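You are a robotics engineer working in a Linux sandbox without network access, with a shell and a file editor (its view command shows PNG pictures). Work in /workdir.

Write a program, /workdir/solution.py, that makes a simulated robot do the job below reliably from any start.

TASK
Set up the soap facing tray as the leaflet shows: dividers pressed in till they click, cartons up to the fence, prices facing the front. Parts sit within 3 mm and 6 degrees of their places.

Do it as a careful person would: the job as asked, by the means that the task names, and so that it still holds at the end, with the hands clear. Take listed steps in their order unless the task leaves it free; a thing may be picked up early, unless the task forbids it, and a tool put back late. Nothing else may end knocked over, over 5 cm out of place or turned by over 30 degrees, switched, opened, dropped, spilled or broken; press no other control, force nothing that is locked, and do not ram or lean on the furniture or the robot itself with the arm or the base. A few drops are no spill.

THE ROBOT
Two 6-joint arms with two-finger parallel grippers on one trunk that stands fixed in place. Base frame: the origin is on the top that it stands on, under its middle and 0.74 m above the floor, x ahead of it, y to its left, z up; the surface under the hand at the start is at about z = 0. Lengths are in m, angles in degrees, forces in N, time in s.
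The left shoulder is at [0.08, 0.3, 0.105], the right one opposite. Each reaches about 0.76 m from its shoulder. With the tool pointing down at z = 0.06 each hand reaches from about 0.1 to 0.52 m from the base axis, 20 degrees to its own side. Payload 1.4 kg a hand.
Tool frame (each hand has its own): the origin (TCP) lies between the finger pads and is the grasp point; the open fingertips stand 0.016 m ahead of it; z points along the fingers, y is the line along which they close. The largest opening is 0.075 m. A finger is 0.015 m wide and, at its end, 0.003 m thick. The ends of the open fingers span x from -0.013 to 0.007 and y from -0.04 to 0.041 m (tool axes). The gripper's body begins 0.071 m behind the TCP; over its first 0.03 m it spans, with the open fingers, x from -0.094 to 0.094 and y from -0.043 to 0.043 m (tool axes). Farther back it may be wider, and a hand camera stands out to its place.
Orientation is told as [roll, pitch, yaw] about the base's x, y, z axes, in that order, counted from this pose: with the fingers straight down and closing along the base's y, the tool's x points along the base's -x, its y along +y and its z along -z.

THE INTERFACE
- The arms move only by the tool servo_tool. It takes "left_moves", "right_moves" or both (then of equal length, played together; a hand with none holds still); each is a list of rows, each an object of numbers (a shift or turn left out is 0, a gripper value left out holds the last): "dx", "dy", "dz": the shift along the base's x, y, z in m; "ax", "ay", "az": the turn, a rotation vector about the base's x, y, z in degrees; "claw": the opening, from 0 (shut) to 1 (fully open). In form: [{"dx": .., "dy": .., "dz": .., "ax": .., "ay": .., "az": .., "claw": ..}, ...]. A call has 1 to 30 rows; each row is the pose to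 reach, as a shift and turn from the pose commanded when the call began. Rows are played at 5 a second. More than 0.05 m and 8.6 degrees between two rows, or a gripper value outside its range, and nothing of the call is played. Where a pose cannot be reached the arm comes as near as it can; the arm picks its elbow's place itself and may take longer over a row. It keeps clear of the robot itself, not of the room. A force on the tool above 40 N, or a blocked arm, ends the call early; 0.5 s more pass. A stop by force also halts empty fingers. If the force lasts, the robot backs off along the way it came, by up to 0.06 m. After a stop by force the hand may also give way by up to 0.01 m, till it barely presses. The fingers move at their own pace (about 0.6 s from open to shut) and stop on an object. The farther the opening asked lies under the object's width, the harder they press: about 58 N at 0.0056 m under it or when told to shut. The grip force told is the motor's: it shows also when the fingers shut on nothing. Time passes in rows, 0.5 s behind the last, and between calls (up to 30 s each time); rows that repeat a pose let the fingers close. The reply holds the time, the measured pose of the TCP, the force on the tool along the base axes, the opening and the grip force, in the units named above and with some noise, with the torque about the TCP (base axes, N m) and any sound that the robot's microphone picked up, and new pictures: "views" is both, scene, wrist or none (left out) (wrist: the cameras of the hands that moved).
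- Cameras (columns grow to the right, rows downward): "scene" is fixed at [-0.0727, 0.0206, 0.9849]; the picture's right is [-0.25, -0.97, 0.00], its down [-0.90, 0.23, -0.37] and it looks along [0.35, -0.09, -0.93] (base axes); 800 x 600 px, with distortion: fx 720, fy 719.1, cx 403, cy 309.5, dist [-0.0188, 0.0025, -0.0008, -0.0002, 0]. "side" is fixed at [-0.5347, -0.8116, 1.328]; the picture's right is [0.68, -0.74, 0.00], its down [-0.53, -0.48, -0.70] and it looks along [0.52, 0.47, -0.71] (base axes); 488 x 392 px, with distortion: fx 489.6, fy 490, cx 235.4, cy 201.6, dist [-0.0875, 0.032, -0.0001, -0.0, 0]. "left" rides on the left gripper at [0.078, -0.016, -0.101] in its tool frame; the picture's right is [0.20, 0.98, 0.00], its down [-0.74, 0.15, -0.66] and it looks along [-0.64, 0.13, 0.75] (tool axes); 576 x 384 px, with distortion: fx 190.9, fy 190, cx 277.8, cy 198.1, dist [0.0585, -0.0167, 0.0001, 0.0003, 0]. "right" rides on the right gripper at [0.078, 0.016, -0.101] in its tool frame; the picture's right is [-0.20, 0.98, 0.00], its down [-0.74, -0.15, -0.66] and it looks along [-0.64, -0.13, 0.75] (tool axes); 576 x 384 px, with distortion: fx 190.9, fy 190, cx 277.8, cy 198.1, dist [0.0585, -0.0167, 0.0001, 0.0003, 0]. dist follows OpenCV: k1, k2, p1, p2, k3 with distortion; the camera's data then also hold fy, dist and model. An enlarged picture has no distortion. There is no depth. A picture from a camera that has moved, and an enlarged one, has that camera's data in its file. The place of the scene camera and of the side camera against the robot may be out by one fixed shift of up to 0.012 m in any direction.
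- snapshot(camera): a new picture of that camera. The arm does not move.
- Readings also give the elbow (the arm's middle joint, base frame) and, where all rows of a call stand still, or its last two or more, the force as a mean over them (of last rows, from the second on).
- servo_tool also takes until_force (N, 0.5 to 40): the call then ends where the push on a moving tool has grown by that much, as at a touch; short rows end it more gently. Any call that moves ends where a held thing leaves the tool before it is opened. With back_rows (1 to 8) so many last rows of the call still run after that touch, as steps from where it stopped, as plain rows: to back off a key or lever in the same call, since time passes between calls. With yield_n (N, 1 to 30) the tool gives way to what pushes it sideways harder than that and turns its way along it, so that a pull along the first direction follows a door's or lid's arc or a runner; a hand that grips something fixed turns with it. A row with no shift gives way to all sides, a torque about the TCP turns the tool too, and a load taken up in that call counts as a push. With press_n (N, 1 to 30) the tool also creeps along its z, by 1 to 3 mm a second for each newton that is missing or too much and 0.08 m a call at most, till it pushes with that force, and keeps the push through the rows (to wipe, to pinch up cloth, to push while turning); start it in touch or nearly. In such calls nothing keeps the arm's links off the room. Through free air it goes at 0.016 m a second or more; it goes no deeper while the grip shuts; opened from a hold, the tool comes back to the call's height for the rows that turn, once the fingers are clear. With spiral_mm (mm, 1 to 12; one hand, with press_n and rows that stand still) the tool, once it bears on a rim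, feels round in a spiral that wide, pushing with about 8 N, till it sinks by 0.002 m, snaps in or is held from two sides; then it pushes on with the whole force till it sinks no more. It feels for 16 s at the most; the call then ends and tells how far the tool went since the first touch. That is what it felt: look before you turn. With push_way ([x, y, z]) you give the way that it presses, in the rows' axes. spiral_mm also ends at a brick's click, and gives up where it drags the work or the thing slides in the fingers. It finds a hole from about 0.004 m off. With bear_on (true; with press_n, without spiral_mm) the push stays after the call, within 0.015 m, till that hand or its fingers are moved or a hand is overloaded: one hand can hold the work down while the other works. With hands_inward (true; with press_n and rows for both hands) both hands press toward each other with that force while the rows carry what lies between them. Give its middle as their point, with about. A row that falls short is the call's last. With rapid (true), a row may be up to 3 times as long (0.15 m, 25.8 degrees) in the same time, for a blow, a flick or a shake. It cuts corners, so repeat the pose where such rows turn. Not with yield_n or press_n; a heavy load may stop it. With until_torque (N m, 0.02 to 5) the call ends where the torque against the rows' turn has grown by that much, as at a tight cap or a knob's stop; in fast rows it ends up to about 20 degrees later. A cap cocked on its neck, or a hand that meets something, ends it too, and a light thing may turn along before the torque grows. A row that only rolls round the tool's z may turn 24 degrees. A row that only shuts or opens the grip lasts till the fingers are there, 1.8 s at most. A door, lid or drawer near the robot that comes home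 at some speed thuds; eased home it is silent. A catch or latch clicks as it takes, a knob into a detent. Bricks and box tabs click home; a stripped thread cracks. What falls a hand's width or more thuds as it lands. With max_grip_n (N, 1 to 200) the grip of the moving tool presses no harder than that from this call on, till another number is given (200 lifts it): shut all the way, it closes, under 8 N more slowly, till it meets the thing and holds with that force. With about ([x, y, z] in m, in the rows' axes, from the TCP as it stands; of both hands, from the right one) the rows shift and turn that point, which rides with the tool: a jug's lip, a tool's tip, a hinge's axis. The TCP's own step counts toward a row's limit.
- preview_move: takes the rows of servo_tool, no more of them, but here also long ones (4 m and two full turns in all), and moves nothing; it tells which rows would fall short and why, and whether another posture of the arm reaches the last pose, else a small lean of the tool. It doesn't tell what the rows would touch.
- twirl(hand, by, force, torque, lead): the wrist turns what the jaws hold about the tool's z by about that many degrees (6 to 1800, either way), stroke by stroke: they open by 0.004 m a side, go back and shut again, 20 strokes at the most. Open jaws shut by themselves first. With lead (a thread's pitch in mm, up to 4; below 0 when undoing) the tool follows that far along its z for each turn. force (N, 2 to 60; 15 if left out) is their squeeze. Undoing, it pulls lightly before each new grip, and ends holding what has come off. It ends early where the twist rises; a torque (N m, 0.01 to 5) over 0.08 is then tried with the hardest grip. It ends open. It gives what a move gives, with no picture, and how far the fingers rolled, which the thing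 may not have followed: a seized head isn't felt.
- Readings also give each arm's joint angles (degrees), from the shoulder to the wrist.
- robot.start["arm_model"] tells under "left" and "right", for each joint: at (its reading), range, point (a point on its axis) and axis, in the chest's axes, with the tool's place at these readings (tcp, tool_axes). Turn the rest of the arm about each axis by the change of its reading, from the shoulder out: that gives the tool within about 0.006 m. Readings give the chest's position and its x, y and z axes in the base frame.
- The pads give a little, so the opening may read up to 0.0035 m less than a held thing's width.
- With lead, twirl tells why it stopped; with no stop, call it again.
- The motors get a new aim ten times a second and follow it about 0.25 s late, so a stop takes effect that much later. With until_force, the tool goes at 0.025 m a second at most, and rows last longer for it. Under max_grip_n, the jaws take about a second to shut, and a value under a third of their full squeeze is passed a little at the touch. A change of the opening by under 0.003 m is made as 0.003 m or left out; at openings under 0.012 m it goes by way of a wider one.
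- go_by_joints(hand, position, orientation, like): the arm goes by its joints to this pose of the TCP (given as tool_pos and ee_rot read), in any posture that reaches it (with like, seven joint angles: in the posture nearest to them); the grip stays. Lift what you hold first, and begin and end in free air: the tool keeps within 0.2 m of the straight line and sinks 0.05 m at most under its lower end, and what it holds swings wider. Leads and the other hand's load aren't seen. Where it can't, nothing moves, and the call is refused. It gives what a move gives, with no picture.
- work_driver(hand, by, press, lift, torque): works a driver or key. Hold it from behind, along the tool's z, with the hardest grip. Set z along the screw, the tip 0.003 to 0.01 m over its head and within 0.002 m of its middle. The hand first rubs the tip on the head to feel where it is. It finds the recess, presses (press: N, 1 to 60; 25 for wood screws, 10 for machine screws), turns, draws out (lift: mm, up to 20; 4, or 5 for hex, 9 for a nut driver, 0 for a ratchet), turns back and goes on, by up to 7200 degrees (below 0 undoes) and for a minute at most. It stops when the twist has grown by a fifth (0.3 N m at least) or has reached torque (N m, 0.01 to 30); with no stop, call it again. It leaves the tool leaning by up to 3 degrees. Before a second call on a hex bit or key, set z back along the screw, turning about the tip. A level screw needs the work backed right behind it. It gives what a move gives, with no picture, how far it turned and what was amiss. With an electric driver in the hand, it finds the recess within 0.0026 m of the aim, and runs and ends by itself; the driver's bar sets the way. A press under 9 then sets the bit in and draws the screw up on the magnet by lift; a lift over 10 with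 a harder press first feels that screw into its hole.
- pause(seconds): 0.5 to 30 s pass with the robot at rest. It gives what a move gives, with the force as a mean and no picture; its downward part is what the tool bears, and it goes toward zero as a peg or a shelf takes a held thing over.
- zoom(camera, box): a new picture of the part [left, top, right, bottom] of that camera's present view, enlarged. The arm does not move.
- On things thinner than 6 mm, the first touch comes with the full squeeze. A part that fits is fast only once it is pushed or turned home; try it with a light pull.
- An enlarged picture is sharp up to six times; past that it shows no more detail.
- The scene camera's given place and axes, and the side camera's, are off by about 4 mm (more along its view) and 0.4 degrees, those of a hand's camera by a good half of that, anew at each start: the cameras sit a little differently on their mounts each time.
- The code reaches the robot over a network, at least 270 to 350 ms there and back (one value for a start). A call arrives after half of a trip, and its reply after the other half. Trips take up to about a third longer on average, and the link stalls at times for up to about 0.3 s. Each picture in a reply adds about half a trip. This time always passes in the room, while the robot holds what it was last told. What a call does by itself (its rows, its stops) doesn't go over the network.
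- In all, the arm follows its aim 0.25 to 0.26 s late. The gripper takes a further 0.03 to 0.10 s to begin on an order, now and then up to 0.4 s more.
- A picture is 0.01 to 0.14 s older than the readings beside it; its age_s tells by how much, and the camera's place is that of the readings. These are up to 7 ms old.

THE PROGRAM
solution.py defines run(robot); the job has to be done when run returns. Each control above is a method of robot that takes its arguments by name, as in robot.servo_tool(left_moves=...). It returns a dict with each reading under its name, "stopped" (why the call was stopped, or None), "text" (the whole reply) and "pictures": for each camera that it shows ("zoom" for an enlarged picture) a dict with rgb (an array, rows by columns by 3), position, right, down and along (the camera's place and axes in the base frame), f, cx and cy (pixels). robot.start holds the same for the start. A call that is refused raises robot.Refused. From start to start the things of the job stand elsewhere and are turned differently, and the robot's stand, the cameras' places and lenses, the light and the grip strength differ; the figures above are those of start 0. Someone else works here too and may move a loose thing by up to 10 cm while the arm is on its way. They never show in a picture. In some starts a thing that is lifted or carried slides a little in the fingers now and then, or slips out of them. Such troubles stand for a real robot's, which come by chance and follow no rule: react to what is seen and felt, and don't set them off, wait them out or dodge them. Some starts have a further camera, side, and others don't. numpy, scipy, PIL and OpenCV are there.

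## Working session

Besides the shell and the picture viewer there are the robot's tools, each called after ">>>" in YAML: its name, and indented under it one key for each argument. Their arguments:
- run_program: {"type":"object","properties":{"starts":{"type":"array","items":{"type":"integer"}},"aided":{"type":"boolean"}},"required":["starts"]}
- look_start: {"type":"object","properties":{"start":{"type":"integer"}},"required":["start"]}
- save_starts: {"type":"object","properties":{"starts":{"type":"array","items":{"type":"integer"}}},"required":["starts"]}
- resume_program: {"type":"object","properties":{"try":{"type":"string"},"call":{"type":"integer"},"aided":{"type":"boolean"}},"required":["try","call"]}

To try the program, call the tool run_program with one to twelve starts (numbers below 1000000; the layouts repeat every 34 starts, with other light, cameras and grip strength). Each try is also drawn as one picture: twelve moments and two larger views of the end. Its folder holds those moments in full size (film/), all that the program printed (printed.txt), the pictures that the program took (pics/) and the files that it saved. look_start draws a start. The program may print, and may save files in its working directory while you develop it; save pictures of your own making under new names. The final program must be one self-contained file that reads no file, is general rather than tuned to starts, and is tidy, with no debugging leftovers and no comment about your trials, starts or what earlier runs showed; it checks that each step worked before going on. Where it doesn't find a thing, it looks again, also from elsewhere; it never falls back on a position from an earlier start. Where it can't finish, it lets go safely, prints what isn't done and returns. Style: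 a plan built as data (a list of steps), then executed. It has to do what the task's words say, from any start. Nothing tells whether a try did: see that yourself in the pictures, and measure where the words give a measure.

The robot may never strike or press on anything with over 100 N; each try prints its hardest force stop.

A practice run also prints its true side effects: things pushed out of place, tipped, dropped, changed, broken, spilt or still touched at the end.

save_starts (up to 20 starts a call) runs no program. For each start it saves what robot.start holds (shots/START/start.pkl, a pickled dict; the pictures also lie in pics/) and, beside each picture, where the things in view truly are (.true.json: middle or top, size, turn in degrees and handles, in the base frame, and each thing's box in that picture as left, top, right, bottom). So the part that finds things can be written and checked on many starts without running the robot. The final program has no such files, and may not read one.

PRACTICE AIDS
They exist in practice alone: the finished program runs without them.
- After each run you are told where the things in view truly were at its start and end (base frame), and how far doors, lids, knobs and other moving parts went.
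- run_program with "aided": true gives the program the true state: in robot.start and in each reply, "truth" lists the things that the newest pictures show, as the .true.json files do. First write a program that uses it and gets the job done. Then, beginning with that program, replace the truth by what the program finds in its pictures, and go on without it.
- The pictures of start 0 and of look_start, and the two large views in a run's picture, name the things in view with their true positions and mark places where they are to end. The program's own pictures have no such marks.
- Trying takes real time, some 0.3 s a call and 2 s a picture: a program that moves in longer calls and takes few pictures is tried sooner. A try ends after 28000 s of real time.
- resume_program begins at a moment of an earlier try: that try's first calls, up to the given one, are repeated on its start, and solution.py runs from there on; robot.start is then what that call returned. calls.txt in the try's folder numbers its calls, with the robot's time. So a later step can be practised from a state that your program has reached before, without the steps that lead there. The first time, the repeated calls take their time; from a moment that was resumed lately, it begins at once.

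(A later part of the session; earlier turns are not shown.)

View /workdir/v/a.png

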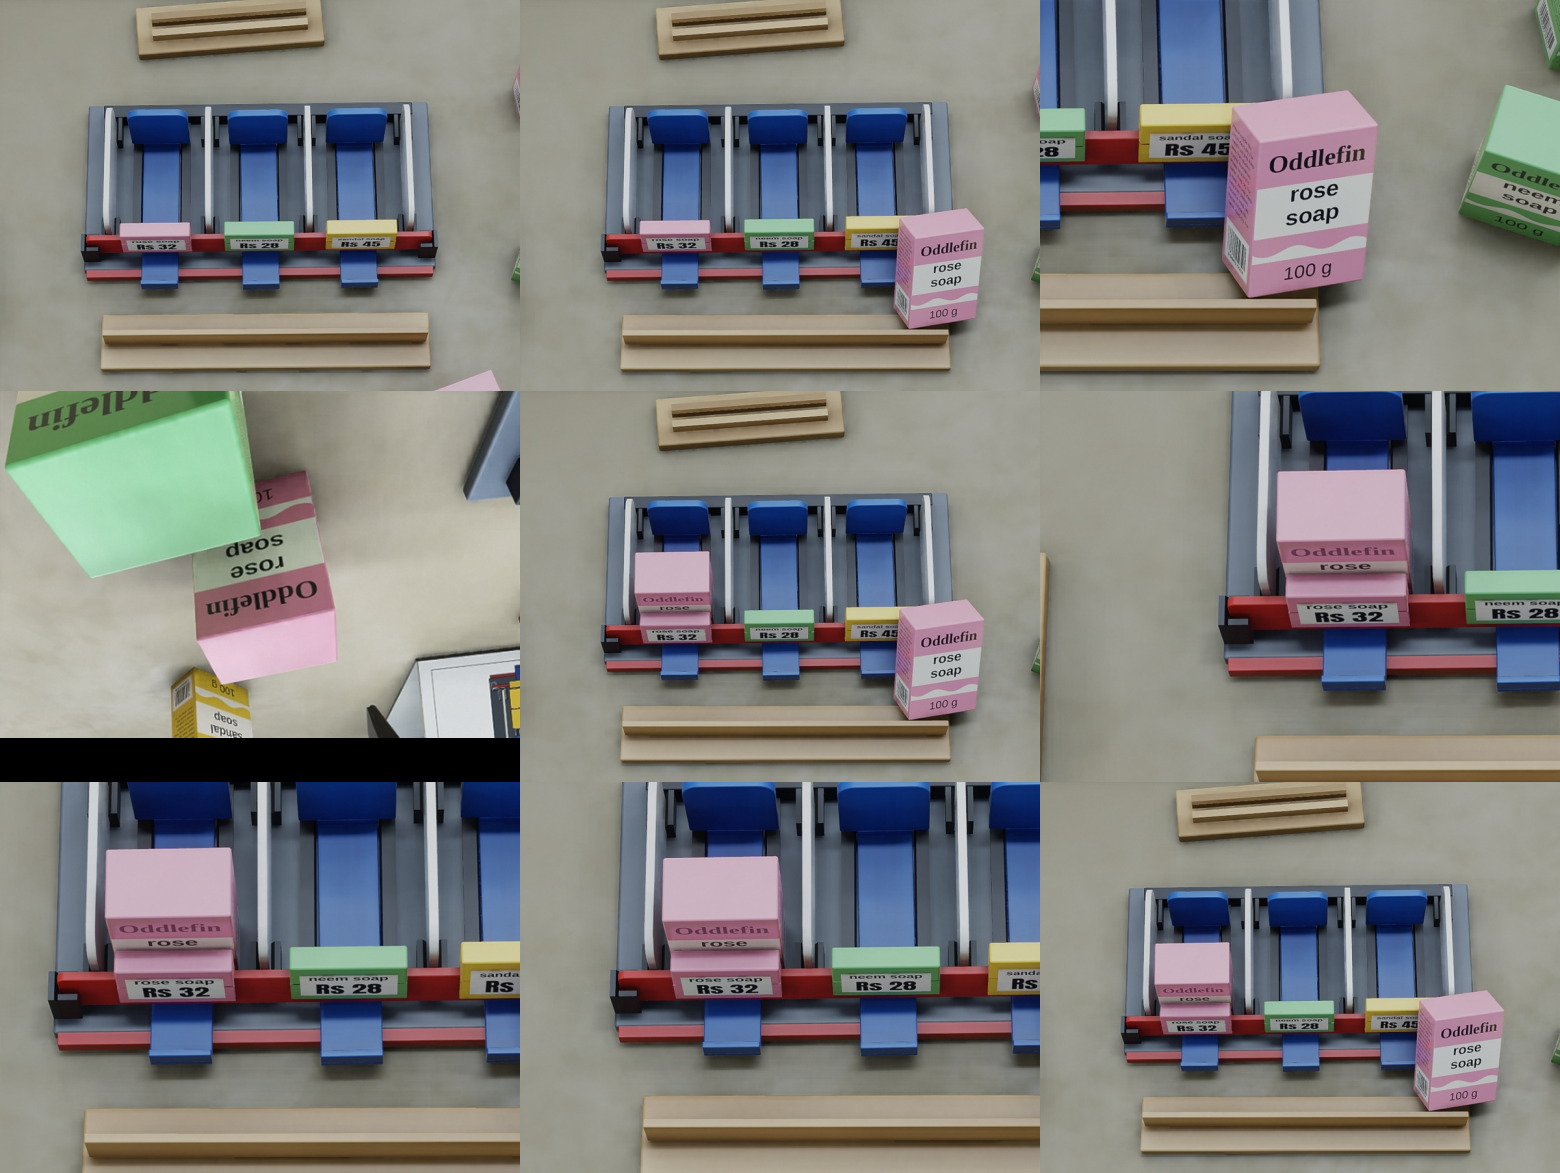

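```bash
cd /workdir; ls; wc -l src/*.py solution.py; diff solution.py dev/solution_035.py && echo same; ls runs | tail -30
```

```text
__pycache__
build.sh
dev
parked
pics
runs
shots
solution.py
src
start0
tidy.sh
v
   169 src/a_geom.py
   115 src/b_models.py
   376 src/c_fit.py
    95 src/d_kin.py
   272 src/e_find.py
   370 src/f_world.py
   261 src/g_arm.py
   155 src/h_room.py
   360 src/i_plan.py
    11 src/j_job0.py
   302 src/k_rig.py
   348 src/l_skill.py
   175 src/m_job.py
  3061 solution.py
  6070 total
same
033_start141
033_start142
033_start143
033_start144
033_start145
033_start148
034_start152
034_start158
034_start159
034_start161
034_start162
034_start163
034_start164
034_start165
034_start166
034_start167
034_start168
034_start169
035_start177
035_start180
035_start181
035_start183
035_start184
035_start185
035_start187
035_start188
035_start189
035_start190
035_start191
035_start194
```

```bash
cd /workdir; cat src/m_job.py; cat src/j_job0.py
```

```text
# ---------------------------------------------------------------- the job

class Job(Hands):
    """Works through a plan. Whether a step is done is judged anew from what the cameras show after every move."""

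    TRIES, REFITS, TOLERANCE = 18, 9, 3 * MM

    def __init__(self, robot):
        super().__init__(robot)
        self.steps, self.done, self.aims, self.tries, self.refits = [], {}, {}, Counter(), Counter()

    def seat(self, step):
        return self.tray.pose @ shift(*np.array(step[1]) * MM)

    def occupant(self, step):
        """The part that stands at the step's place, well or badly."""
        near = [t for t in self.world.named(step[0]) if norm(t.place[:2] - self.seat(step)[:2, 3]) < 0.015]
        return near[0] if near else None

    def misfit(self, step):
        """How far the step's part is off its place; infinite if it is not in its seat."""
        part = self.occupant(step) if self.world.named("tray") else None
        if part is None or part.astray or any(arm.load is part for arm in self.arms):
            return np.inf
        if part.kind == "divider" and self.world.is_fast(part):
            return 0.0
        seats = [self.seat(step) @ T for T in [UPRIGHT] + ALIKE[part.kind]]
        off = min((strays(part, seat) for seat in seats if is_near(part.pose, seat)), default=np.inf)
        return max(off, 0.01) if part.kind == "divider" else off

    def is_done(self, step):
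        """A part has to come well within its tolerance, less so with each refit. Once there, it may drift a little."""
        limit = max(min(1.4 + 0.2 * self.refits[step], 2.5), 2.0 * self.done.get(step, False)) * MM
        self.done[step] = self.misfit(step) < limit
        return self.done[step]

    def check_seating(self, step):
        """A part that has just been put in, but does not show where its guides would hold it, must be sitting on them.

        A sled that has one edge on a guide leans."""
        part = self.occupant(step) if self.misfit(step) < np.inf and not self.done.get(step) else None
        if part is None or self.world.is_fast(part):
            return
        level = part.pose
        if part.kind == "sled":
            lean = Freedom([part], level @ shift(0, 0, part.shape.lo[2]), (MM, MM, 0, 0, 6 * DEG, DEG))
            Fit([self.scene.close_up(part.corners)], self.world.things + self.bodies(), [part], [lean], 8)
            trace('lean', np.round(lean.change * (1e3, 1e3, 1e3, 57, 57, 57), 1), round(off_guides(part.kind, part.pose, self.seat(step)) * 1000, 1))  #DBG
        if off_guides(part.kind, part.pose, self.seat(step)) > 2.6 * MM:
            trace('ON GUIDES', part.name, off_guides(part.kind, part.pose, self.seat(step)))  #DBG
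            part.astray, part.doubt = True, 3 * MM
        else:
            part.pose = level

    def correct_aim(self, step):
        """Where a refit has left a part off its place, the next one aims the other way."""
        if self.misfit(step) < np.inf:
            part = self.occupant(step)
            off = (inv(self.seat(step)) @ part.pose)[:3, 3] * HANDLING[part.kind].loose
            self.aims[step] = np.clip(self.aims.get(step, 0) - 0.6 * off, -2 * MM, 2 * MM)

    def goal(self, step):
        """Where to bring the step's part."""
        return self.seat(step) @ shift(*self.aims.get(step, np.zeros(3)) * (self.misfit(step) < np.inf))

    def next_step(self):
        """The first step that is not done, leaving out those whose part is in its seat and cannot be bettered."""
        return next((step for step in self.steps if not self.is_done(step)
                     and (self.misfit(step) == np.inf or self.refits[step] < self.REFITS)), None)

    def blockers(self, step):
        """The parts of later steps that stand in this step's lane, where its part has to come down."""
        later = [other for other in self.steps[self.steps.index(step) + 1:] if other[0] == step[0] and other[1][0] == step[1][0]]
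        return [self.occupant(other) for other in later if self.misfit(other) < np.inf and self.misfit(step) == np.inf]

    def loads(self):
        return [arm.load for arm in self.arms if arm.load]

    def planner(self, part, goal, eager=False):
        return Planner(self.arms, self.world.things, self.clutter, self.tried, part, goal, eager)

    def route(self, step):
        """The legs that bring the step nearer to being done.

        What has fallen on the tray goes first, then what blocks the lane."""
        self.look_for("tray")
        blockers = self.blockers(step)
        placed = [self.occupant(other) for other in self.steps if other != step and self.misfit(other) < 0.01 and self.occupant(other) not in blockers]
        self.look_for(step[0], 1 + sum(part.name == step[0] for part in placed))
        loose = [t for t in self.world.things if t.kind in HOLDS and t not in placed]
        wanted = [t for t in blockers or loose if t.name == step[0] and self.occupant(step) in (None, t)]
        fallen = [t for t in self.world.seated() if t.astray and t in loose]
        parts = self.loads() or fallen + [t for t in blockers or wanted if t not in fallen]
        planners = [self.planner(part, self.goal(step), eager) for part in parts for eager in (False, True)]
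        for planner in sorted(planners, key=lambda p: (p.part not in fallen, p.eager, p.eager or p.direct[0], norm(p.part.place - self.seat(step)[:3, 3]))):
            _, legs = planner.route(loose) if planner.part in wanted else planner.put_away()
            if legs:
                trace('route', round(_, 1), legs[0].part.name, np.round(legs[0].part.place, 3), [(leg.arm.side, np.round(leg.tool[:3, 1:], 2).T.tolist()) for leg in legs], 'last' if legs[-1].is_last else np.round(legs[-1].to[:3, 3], 3), 'in place' * legs[0].in_place, 'EAGER' * planner.eager)  #DBG
                return legs
        self.world.suspects.update(parts)
        raise Trouble(f"no hand can bring the {step[0]} to its place")

    def regroup(self):
        """Clears the view and looks at the table."""
        for _ in range(3):
            try:
                self.withdraw()
                return self.survey()
            except Trouble as trouble:
                trace('TROUBLE', trouble)  #DBG
                print(f"While drawing back: {trouble}.")
        raise Trouble("the hands cannot get clear")

    def farthest_first(self, stage):
        """Of parts that are alike, the one with the longest way goes first: it has the choice, and empty slots to rest
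        in."""
        parts = self.world.named(stage[0][0])
        if not parts or any(step[0] != stage[0][0] for step in stage):
            return stage
        return sorted(stage, key=lambda step: -sum(norm(t.place - self.seat(step)[:3, 3]) for t in parts))

    def attempt(self, step):
        """Makes one move towards a step, and looks at what has come of it."""
        refitted = False
        try:
            legs = self.route(step)
            self.go(legs)
            refitted = legs[0].in_place
        except Trouble as trouble:
            trace('TROUBLE', trouble)  #DBG
            print(f"At the {step[0]}: {trouble}.")
        self.regroup()
        self.check_seating(step)
        if refitted:
            self.correct_aim(step)

    def work_through(self, plan):
        self.regroup()
        for stage in plan:
            self.steps += self.farthest_first(stage)
            while step := self.next_step():
                self.tries[step] += 1
                self.refits[step] += self.misfit(step) < np.inf
                trace('=====', step, self.tries[step], round(_tm.time() - _T0))  #DBG
                save_state(self)  #DBG
                if self.tries[step] > self.TRIES:
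                    raise Trouble(f"the {step[0]} cannot be brought to its place")
                self.attempt(step)

    def finish(self):
        """Sets down whatever is still held, and takes the hands clear."""
        for _ in range(3):
            try:
                self.withdraw()
                for part in self.loads():
                    _, legs = self.planner(part, part.pose).put_away()
                    if legs:
                        self.go(legs)
                        self.withdraw()
                return
            except Trouble as trouble:
                print(f"While finishing: {trouble}.")


def run(robot):
    job = Job(robot)
    try:
        job.begin()
        job.work_through(PLAN)
    except Trouble as trouble:
        print(f"Giving up: {trouble}.")
    job.finish()
    for step in (step for stage in PLAN for step in stage if job.misfit(step) > Job.TOLERANCE):
        print(f"Not done: the {step[0]} at {step[1]} mm on the tray.")

# ---------------------------------------------------------------- the plan

# The leaflet's steps in their order. Each lists its parts, with the place of each one's middle on the tray (mm).
PLAN = [
    [("divider", (x, 3.4, 33)) for x in SOCKETS],
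    [("sled", (x, -21, 37)) for x in LANES.values()],
    [("fence", (0, FENCE_Y, 27.5))],
    [(f"{paint} ticket", (x, FENCE_Y, 40)) for paint, x in LANES.items()],
    [(f"{paint} carton", (x, -27.8, 50)) for paint, x in LANES.items()],
    [(f"{paint} carton", (x, 3.2, 50)) for paint, x in LANES.items()]]
```

```bash
cd /workdir; cat src/f_world.py
```

```text
# ---------------------------------------------------------------- where everything is

def resting(name, *turns):
    """Poses on the table, one for each of the given turns."""
    return [moved(T, -Z * apply(T, SHAPES[name].corners)[:, 2].min()) for T in turns]


def flat_freedom(things, shift_by, turn_by, lift=0.0, tilt=0.0):
    return Freedom(things, frame(None, things[0].place), (shift_by, shift_by, lift, tilt, tilt, turn_by))


def joined(*parts):
    return Shape([Solid(apply(pose, s.corners) / MM, s.paint) for name, pose in parts for s in SHAPES[name].solids])


UPRIGHT, ON_BACK, ON_FACE = np.eye(4), turn(X, -np.pi / 2), turn(X, np.pi / 2)
HALF_TURNS = [turn(axis, np.pi) for axis in (Z, X, Y)]
SIX_SIDES = [UPRIGHT, ON_BACK, ON_FACE, turn(Y, -np.pi / 2), turn(Y, np.pi / 2), HALF_TURNS[1]]

# What comes as one: its name, the paint to look for, that paint's area from above, and its members.
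GROUPS = [
    ("tray", "plate", 0.03, [("tray", UPRIGHT)]),
    ("stand", "red", 0.002, [("stand", UPRIGHT), ("fence", shift(0, 0, 0.0225))]),
    ("rack", "wood", 0.015, [("rack", UPRIGHT)] + [("divider", shift(x * MM, 0, 0.033)) for x in RACK_SLOTS]),
    ("rail", "wood", 0.006, [("rail", UPRIGHT)])]

# The parts by paint: name, how many, and how they lie if they come loose.
LOOSE = {
    "blue": [("sled", 3, [UPRIGHT])], "white": [("divider", 4, [])], "red": [("fence", 1, [])],
    **{paint: [(f"{paint} carton", 2, [UPRIGHT]), (f"{paint} ticket", 1, [ON_BACK])] for paint in LANES}}
# The slots that take a part: the holder, and the part's middle there (mm).
SLOTS = {"divider": [("tray", (x, 3.4, 33)) for x in SOCKETS] + [("rack", (x, 0, 33)) for x in RACK_SLOTS],
         "fence": [("stand", (0, 0, 22.5))]}
# The turns after which a part has nearly the same outline, but is another way round.
MISTAKABLE = {"divider": HALF_TURNS[1:2], "fence": [], "carton": HALF_TURNS[1:2], "sled": [], "ticket": HALF_TURNS}
ASTRAY_DOUBT = np.array([3 * MM] * 3 + [5 * DEG] * 3)
TURN_DOUBT = {"tray": 0.02, "stand": 0.02, "rail": 0.02, "rack": 0.03, "fence": 0.03, "sled": 0.05, "divider": 0.05}


def empty_slots(name, things):
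    """The poses that a part can have in empty slots, each with its holder."""
    slots = [(holder.pose @ shift(*np.array(at) * MM), holder) for owner, at in SLOTS.get(name, ()) for holder in things if holder.name == owner]
    return [(pose, holder) for pose, holder in slots if all(norm(t.place - pose[:3, 3]) > 0.015 for t in things if t.name == name)]


def paint_share(camera, around, thing):
    """The share of the thing's upper faces that shows in its paint, of what should show."""
    paint, view = thing.shape.solids[0].paint, camera.close_up(thing.corners)
    uv = view.project(thing.corners)[0]
    uv = pixel_grid(uv.min(0), uv.max(0), 2)
    _, owner, paints, normal = cast(view, [thing] + around, uv)
    uv = uv[(owner == 0) & (paints == PAINT_NUMBER[paint]) & (normal[:, 2] > 0.7) & view.inside(uv)]
    return (Survey.classify(tone(view.colours(uv))[None] - camera.table)[paint] > 0.4).mean() if len(uv) > 20 else 0.7


def print_vote(view, around, ticket):
    """How well the face that a ticket turns to the camera agrees with its pose, from -1.5 to 1.5.

    Only the label has print, and the heavy print of the price lies in its lower half."""
    front = unit(ticket.place - view.pose[:3, 3]) @ ticket.pose[:3, 1]
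    spots = np.mgrid[-13.5:14:1.5, :1, -6:6.1:1].transpose(1, 2, 3, 0)[:, 0] * MM - 5.3 * MM * np.sign(front) * Y
    uv = view.project(apply(ticket.pose, spots))[0]
    seen = (cast(view, [ticket] + around, uv.reshape(-1, 2))[1] == 0).reshape(uv.shape[:2]) & view.inside(uv)
    seen, bright = seen & seen[:, ::-1], tone(view.colours(uv))[..., 0]
    if abs(front) < 0.25 or (seen[1:] & seen[:-1]).mean() < 0.25:
        return 0.0
    printed = np.clip((np.abs(np.diff(bright, axis=0))[seen[1:] & seen[:-1]].mean() - 0.055) / 0.035, -1, 1)
    upright = np.tanh((bright - bright[:, ::-1])[:, 6:][seen[:, 6:]].mean() / 0.12)
    return printed + 0.5 * upright if front > 0 else -printed


def end_shift(view, around, fence, side, reach):
    """How far along the fence one of its ends lies from its place: where the outline best parts red from the rest.

    None if the view does not show that end clearly."""
    steps = side * np.linspace(-reach, reach, 61)
    bars = [Thing("fence", fence.pose @ shift(d, 0, 0)) for d in steps]
    span = view.project(corners_of([bars[0], bars[-1]])[np.tile(fence.shape.corners[:, 0] * side > 0, 2)])[0]
    uv = pixel_grid(span.min(0), span.max(0), np.sqrt(norm(np.ptp(span, axis=0))) / 12)
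    uv = uv[view.inside(uv) & (cast(view, bars[-1:], uv)[1] == 0) & (cast(view, bars[:1], uv)[1] < 0)]
    depth, owner, paint, _ = cast(view, around, uv)
    hidden = np.isin(owner, [k for k, t in enumerate(around) if t.name in ("hand", "arm")])
    covered = np.array([cast(view, [bar], uv)[0] < depth for bar in bars])
    used = covered[-1] & ~hidden & (paint != PAINT_NUMBER["red"])
    if used.sum() < 100 or hidden.mean() > 0.2:
        return None
    covered, red = covered[:, used], view.colours(uv[used]) @ (1, -1, 0)
    count = covered.sum(1)
    likeness = covered @ (red - red.mean()) / np.sqrt(np.maximum(count * (len(red) - count), 1)) / max(red.std(), 12)
    trace('   end', side, round(likeness.max(), 2), round(steps[likeness.argmax()] * 1000, 1), used.sum())  #DBG
    return steps[likeness.argmax()] if likeness.max() > 0.7 else None


def align_ends(view, around, fence, reach=9 * MM):
    """Slides the fence along to where its ends show, which its long edges cannot tell. Tells whether an end showed."""
    shifts = [d for side in SIDES if (d := end_shift(view, around, fence, side, reach)) is not None]
    if shifts:
        fence.pose = fence.pose @ shift(np.mean(shifts), 0, 0)
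    return bool(shifts)


def best_fit(view, around, part, spread):
    """Fits a part, free to shift and turn, in each way round that it might be mistaken for.

    Earlier pictures keep their vote. Gives the share of its edges that show."""
    results = []
    for flip in [UPRIGHT] + MISTAKABLE[part.kind]:
        trial = Thing(part.name, part.pose @ flip)
        for scale in (1, 0.4):
            fit = Fit([view], around + [trial], [trial], [Freedom([trial], shift(*apply(trial.pose, trial.shape.middle)), scale * spread)], 6)
        share = fit.share(trial) * min(1.0, fit.count.get(trial, 0) / 60) + 0.02 + 0.03 * (trial.pose[2, 2] > 0.9)
        printed = 0.18 * print_vote(view, around, trial) if part.kind == "ticket" else 0
        vote = share + part.lead * (flip is UPRIGHT) + printed
        results.append((vote, len(results), share, trial.pose))
    trace('   flips', part.name, round(part.lead, 2), np.round([r[2] for r in results], 2), np.round([r[0] for r in results], 2))  #DBG
    vote, k, share, part.pose = max(results)
    part.lead = min(0.2, vote - max((other[0] for other in results if other[1] != k), default=0))
    return share


class World:
    """The things on the table, as the cameras show them."""

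    def __init__(self):
        self.things, self.groups, self.suspects = [], {group[0]: group for group in GROUPS}, set()
        self.fast, self.unseen, self.forgotten, self.backdrop = [], [], [], {}

    def named(self, name):
        return [t for t in self.things if t.name == name]

    def riders(self, holder):
        """The parts that stand in a tray, rack or stand."""
        def stands_in(part):
            local = apply(inv(holder.pose), part.place)
            return (np.abs(local[:2]) < holder.shape.hi[:2]).all() and local[2] < 0.056

        return [t for t in self.things if holder.name in self.groups and t.name not in (*self.groups, "leaflet") and stands_in(t)]

    def seated(self):
        return [t for tray in self.named("tray") for t in self.riders(tray)]

    def is_fast(self, thing):
        """Whether this is a divider in a socket that has clicked."""
        return thing.kind == "divider" and any(norm((tray.pose @ seat)[:3, 3] - thing.place) < 0.01 for tray in self.named("tray") for seat in self.fast)

    def forget(self, thing):
        """Gives up the place of a thing. A holder will be looked for with what stood in it."""
        lost = [thing] + self.riders(thing)
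        if thing.name in self.groups:
            self.groups[thing.name] = *self.groups[thing.name][:3], [(t.name, inv(thing.pose) @ t.pose) for t in lost]
        self.things, self.forgotten = [t for t in self.things if t not in lost], self.forgotten + lost

    def review(self, camera, view, blockers, held):
        """Checks each thing against a view, and forgets those that are gone.

        What is on the tray, and what seems to have moved, is looked at closely."""
        seated = [t for t in self.seated() if t not in held and not self.is_fast(t)]
        close = {*self.suspects, *seated, *(self.named("tray") if seated else ())}
        self.unseen = []
        for thing in sorted(self.things, key=lambda t: t.name not in self.groups):
            if thing not in self.things or thing in held or thing.name == "leaflet" or self.is_fast(thing):
                continue
            if thing in close or not self.is_steady(view, thing, blockers):
                thing.doubt = max(0.4 * MM if thing in seated else 1.6 * MM, thing.astray * 2 * MM)
                if not self.is_there(camera, thing, blockers):
                    trace('FORGET', thing.name)  #DBG
                    self.forget(thing)
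                    self.unseen += [thing] * (thing in seated and not thing.astray)
        self.suspects = set()

    def is_there(self, camera, thing, blockers, bare=0.42):
        """Fits a thing, with what stands in it, near its known place.

        The farther off it is found, the better its edges have to fit; and much better if its paint does not show."""
        group = {t: t.pose for t in [thing] + self.riders(thing)}
        around = [t for t in self.things if t is not thing] + blockers
        bare = 0.65 if thing.kind != "sled" and not thing.astray and thing in self.seated() else bare
        for doubt in (1, 3):
            share = self.inspect(camera, list(group), blockers, doubt)
            painted = 1 if thing.name in self.groups else paint_share(camera, around, thing)
            least = np.interp(painted, (0.6, 0.8), (bare, 0.2))
            trace('   inspect' if thing in self.suspects or doubt > 1 else '   seated', thing.name, share and round(share, 2), round(least, 2), np.round(gap(group[thing], thing.pose)[[0, 1, 5]] * 1000, 1), seat_error(self, thing))  #DBG
            if share is not None and share > max(least, min(0.57, 0.2 + 40 * norm(thing.place - group[thing][:3, 3]))):
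                return True
            for t, pose in group.items():
                t.pose = pose
            if share is None:
                return True
        return False

    def is_steady(self, view, thing, blockers):
        """Whether a view shows the thing at its place, or at least nothing against that."""
        fit = Fit([view], self.things + blockers, [thing], [flat_freedom([thing], 0.0015, 0.015)], pitch=2.5)
        fit.undo()
        trace('   review', thing.name, round(fit.share(thing), 2), fit.count.get(thing, 0), np.round(fit.freedoms[0].change[:2] * 1000, 1)) if not fit.share(thing) > 0.5 else 0  #DBG
        return fit.count.get(thing, 0) < 25 or (fit.share(thing) > 0.45 and norm(fit.freedoms[0].change[:2]) < 0.003)

    def is_complete(self):
        has_parts = all(paint in self.backdrop and not self.missing(paint) for paint in LOOSE)
        return has_parts and all(self.named(name) for name in (*self.groups, "leaflet"))

    def inspect(self, camera, things, blockers, doubt=1.0):
        """Fits things that move as one to an enlarged picture; gives the share of their edges that it shows, or None if
        they are hidden."""
        view, first = camera.close_up(corners_of(things)), things[0]
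        around = [t for t in self.things if t not in things] + blockers
        fit = Fit([view], around + things, things, [flat_freedom(things, 0.003 * doubt, TURN_DOUBT.get(first.kind, 0.1))], round(8 * doubt))
        if first.kind == "fence" and not align_ends(view, around, first) and align_ends(view, around, first, 0.1):
            align_ends(view, around, first)
        if first.kind == "ticket" and first.pose[2, 1] < -0.7:
            first.pose = max((first.pose, first.pose @ HALF_TURNS[2]), key=lambda pose: print_vote(view, around, Thing(first.name, pose)))
        return fit.share(*things) if sum(fit.count.values()) >= 30 else None

    def find_leaflet(self, survey, blockers):
        """Finds the leaflet, which faces the robot, by its coloured drawings and then by its outline, in light or in
        shade."""
        shape, stack = joined(("leaflet", UPRIGHT)), survey.evidence(1.0)
        shape.middle = np.array([0.106, 0.016, 0.033])
        found = [survey.match(shape, "green", [UPRIGHT], seed, stack, np.arange(-93, -86, 3) * DEG, 0.02)
                 for seed in survey.seeds("green", 0.0005, 14)]
        pose, agree = max(found, key=lambda f: f[1], default=(None, 0))
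        if agree > 0.3:
            sheets = [Thing("sheet", pose, sheet) for sheet in SHEETS]
            scores = [Fit([survey.view], self.things + blockers + [t], [t], [flat_freedom([t], 0.008, 0.04)], 8).score for t in sheets]
            trace('leaflet', round(agree, 2), np.round(scores))  #DBG
            self.things.append(Thing("leaflet", sheets[np.argmax(scores)].pose))
            survey.claim(self.things[-1])

    def find_group(self, camera, survey, blockers, name, paint, area, members):
        shape, stack, found = joined(*members), survey.evidence(1.0), []
        for seed in survey.seeds(paint, area, 6):
            pose, agree = survey.match(shape, paint, [UPRIGHT], seed, stack, np.arange(-np.pi, 0, 6 * DEG))
            for flip in ((0, np.pi) if name == "tray" else (0,)) if agree > 0.15 else ():
                things = [Thing(n, pose @ turn(Z, flip) @ T) for n, T in members]
                fit = Fit([survey.view], self.things + things + blockers, things, [flat_freedom(things, 0.005, 0.04)], 8)
                found.append((agree + 0.7 * max(fit.share(t) for t in things[:2]), len(found), agree, things))
        found = sorted(found, reverse=True)[:3]
        found = [(agree + (self.inspect(camera, things, blockers) or 0), k, agree, things)
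                 for score, k, agree, things in found if score > max(0.4, found[0][0] - 0.3)]
        trace(name, np.round([f[0] for f in found], 2))  #DBG
        SCORES.append((name, sorted([f[0] for f in found])[::-1][:1]))  #DBG
        if found and max(found)[0] > (0.55 if name == "rail" else 0.7):
            self.things += max(found)[3]
            for thing in max(found)[3]:
                survey.claim(thing)

    def find_loose(self, camera, survey, blockers, paint):
        """Adds the best match of a missing part that lies on the table as usual; tells whether there was one."""
        stack, found = survey.evidence(0.6), []
        for seed in survey.seeds(paint, 0.001, 8):
            for name, usual in self.missing(paint):
                for rest in resting(name, *usual):
                    for half in (0, np.pi) if name == "sled" else (0,):
                        turns = half + np.arange(0, np.pi, 12 * DEG)
                        pose, agree = survey.match(SHAPES[name], paint, [rest], seed, stack, turns)
                        if agree > 0.15:
                            thing = Thing(name, pose)
                            fit = Fit([survey.view], self.things + [thing] + blockers, [thing], [flat_freedom([thing], 0.003, 0.1)], 6)
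                            found.append((agree + 0.7 * fit.share(thing), len(found), agree, thing))
        found = sorted(found, reverse=True)[:4]
        trace(paint, [(f[3].kind, round(f[0], 2)) for f in found])  #DBG
        found = [(0.6 * agree + (self.inspect(camera, [thing], blockers) or 0), k, agree, thing)
                 for score, k, agree, thing in found if score > max(0.4, found[0][0] - 0.3)]
        trace('   ', [(f[3].kind, round(f[0], 2), round(f[2], 2)) for f in found])  #DBG
        if not found or max(found)[0] < 0.75:
            return False
        SCORES.append((max(found)[3].name, [max(found)[0]]))  #DBG
        self.things.append(max(found)[3])
        survey.claim(self.things[-1])
        return True

    def distrust(self, part):
        """How much less a match counts for each time that such a part was wrongly taken to be there."""
        return 0.07 * sum(t.astray and t.name == part.name and norm(t.place - part.place) < 0.025 for t in self.forgotten)

    def find_slotted(self, camera, blockers, name):
        """Adds a missing part if it has fallen into a slot; tells whether it has."""
        for pose, holder in empty_slots(name, self.things):
            part = Thing(name, pose)
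            share = best_fit(camera.close_up(holder.corners), self.things + blockers, part, 0.6 * ASTRAY_DOUBT)
            trace('slot', holder.name, round(share, 2), np.round(gap(pose, part.pose) * 1000, 1))  #DBG
            if share - self.distrust(part) > 0.68 and norm(part.place - pose[:3, 3]) < 0.012:
                part.astray = True
                self.things.append(part)
                return True
        return False

    def find_astray(self, camera, survey, blockers, paint):
        """Adds a missing part that lies anyhow, if a patch of its paint turns out to be one; tells whether one did.

        The part has to cover paint that no known thing explains."""
        view, around, relief = survey.view, self.things + blockers, Relief(self.things)
        seen, against = survey.unexplained(paint, around)
        if camera.name == "scene":
            seen = seen * (1 - self.backdrop.get(paint, 0))
        seen, size = np.clip((seen - 0.2) / 0.65, 0, 1), 0.001 * view.f / view.pose[2, 3]
        if paint in LANES:
            near = cv2.dilate(cv2.GaussianBlur(seen, (0, 0), 2 * size), np.ones((int(40 * size) | 1,) * 2, np.uint8))
            seen = np.minimum(seen + near * survey.unexplained("white", around)[0], 1)
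            seen = cv2.morphologyEx(seen, cv2.MORPH_CLOSE, np.ones((int(12 * size) | 1,) * 2, np.uint8))

        def worth(part):
            share = best_fit(camera.close_up(part.corners, 6), around, part, ASTRAY_DOUBT)
            covered = seen[outline(view, part)]
            return share - self.distrust(part) - 2 * max(0, 0.35 - covered.sum() / max(covered.size, 1))

        dense = cv2.GaussianBlur(seen, (0, 0), (12 if paint in LANES else 25) * size)
        for _ in range(5):
            _, peak, _, seed = cv2.minMaxLoc(dense)
            cv2.circle(dense, seed, int(60 * size), 0, -1)
            found = [(score / size ** 2, Thing(name, pose)) for name, _ in self.missing(paint) if peak > 0.06
                     for score, pose in likely_poses(view, seen - against, relief, name, seed)]
            found.sort(key=lambda f: -f[0])
            fits = [(worth(part) + 0.3 * (score / found[0][0] - 1), k, part)
                    for k, (score, part) in enumerate(found[:10]) if score > max(130, 0.55 * found[0][0])]
            trace('astray', paint, seed, round(peak, 2), [round(f[0]) for f in found[:4]], [(round(float(f[0]), 2), f[2].kind, np.round(f[2].place * 1000).tolist(), np.round(f[2].pose[2, :3], 1).tolist()) for f in sorted(fits, reverse=True)[:3]])  #DBG
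            if fits and max(fits)[0] > 0.52:
                part = max(fits)[2]
                relief.settle(part, view.pose[:3, 3])
                part.astray, part.doubt = True, 3 * MM
                self.things.append(part)
                survey.claim(part)
                return True
        return False

    def missing(self, paint):
        return [(name, usual) for name, count, usual in LOOSE[paint] if len(self.named(name)) < count]

    def may_be_in_tray(self, paint):
        """Whether the missing parts of this paint may just be those that could not be made out in the tray."""
        missing = dict(self.missing(paint))
        return sum(part.name in missing for part in self.unseen) >= len(missing)

    def restore(self, test):
        """Takes back parts that could not be made out in the tray, if they have not turned up elsewhere and pass a
        test."""
        for part in self.unseen:
            missing = [name for paint in LOOSE for name, _ in self.missing(paint)]
            wanted = part not in self.things and part.name in missing
            room = clearances(apply(part.pose, part_skin(part.name)), [t for t in self.things if t.astray], 0.01).min()
            if wanted and room > -4 * MM and test(part):
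                trace('RESTORE', part.name)  #DBG
                self.things.append(part)

    def search(self, camera, view, blockers):
        """Looks in a camera's view for whatever has no known place."""
        survey = Survey(view, blockers + self.things + self.unseen)
        camera.table = survey.table
        if not self.named("leaflet"):
            self.find_leaflet(survey, blockers)
        for group in self.groups.values():
            if not self.named(group[0]):
                self.find_group(camera, survey, blockers, *group)
        for paint in (paint for paint in LOOSE if paint not in self.backdrop or camera.name != "scene"):
            while self.missing(paint) and self.find_loose(camera, survey, blockers, paint):
                pass
        for name in (name for paint in LOOSE for name, _ in self.missing(paint) if all(part.name != name for part in self.unseen)):
            self.find_slotted(camera, blockers, name)
        for paint in sorted(LOOSE, key=self.may_be_in_tray):
            while self.missing(paint) and self.find_astray(camera, survey, blockers, paint):
                self.restore(lambda part: self.is_there(camera, part, blockers))
        self.restore(lambda part: self.is_there(camera, part, blockers, 0.25))
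        self.restore(lambda part: True)
        return survey

    def note_backdrop(self, survey):
        """What shows of a paint when all its parts have first been found is no part of the kit."""
        for paint in (paint for paint in LOOSE if paint not in self.backdrop and not self.missing(paint)):
            self.backdrop[paint] = cv2.dilate(survey.maps[paint] * survey.open, np.ones((3, 3), np.uint8)).clip(0, 1)
```

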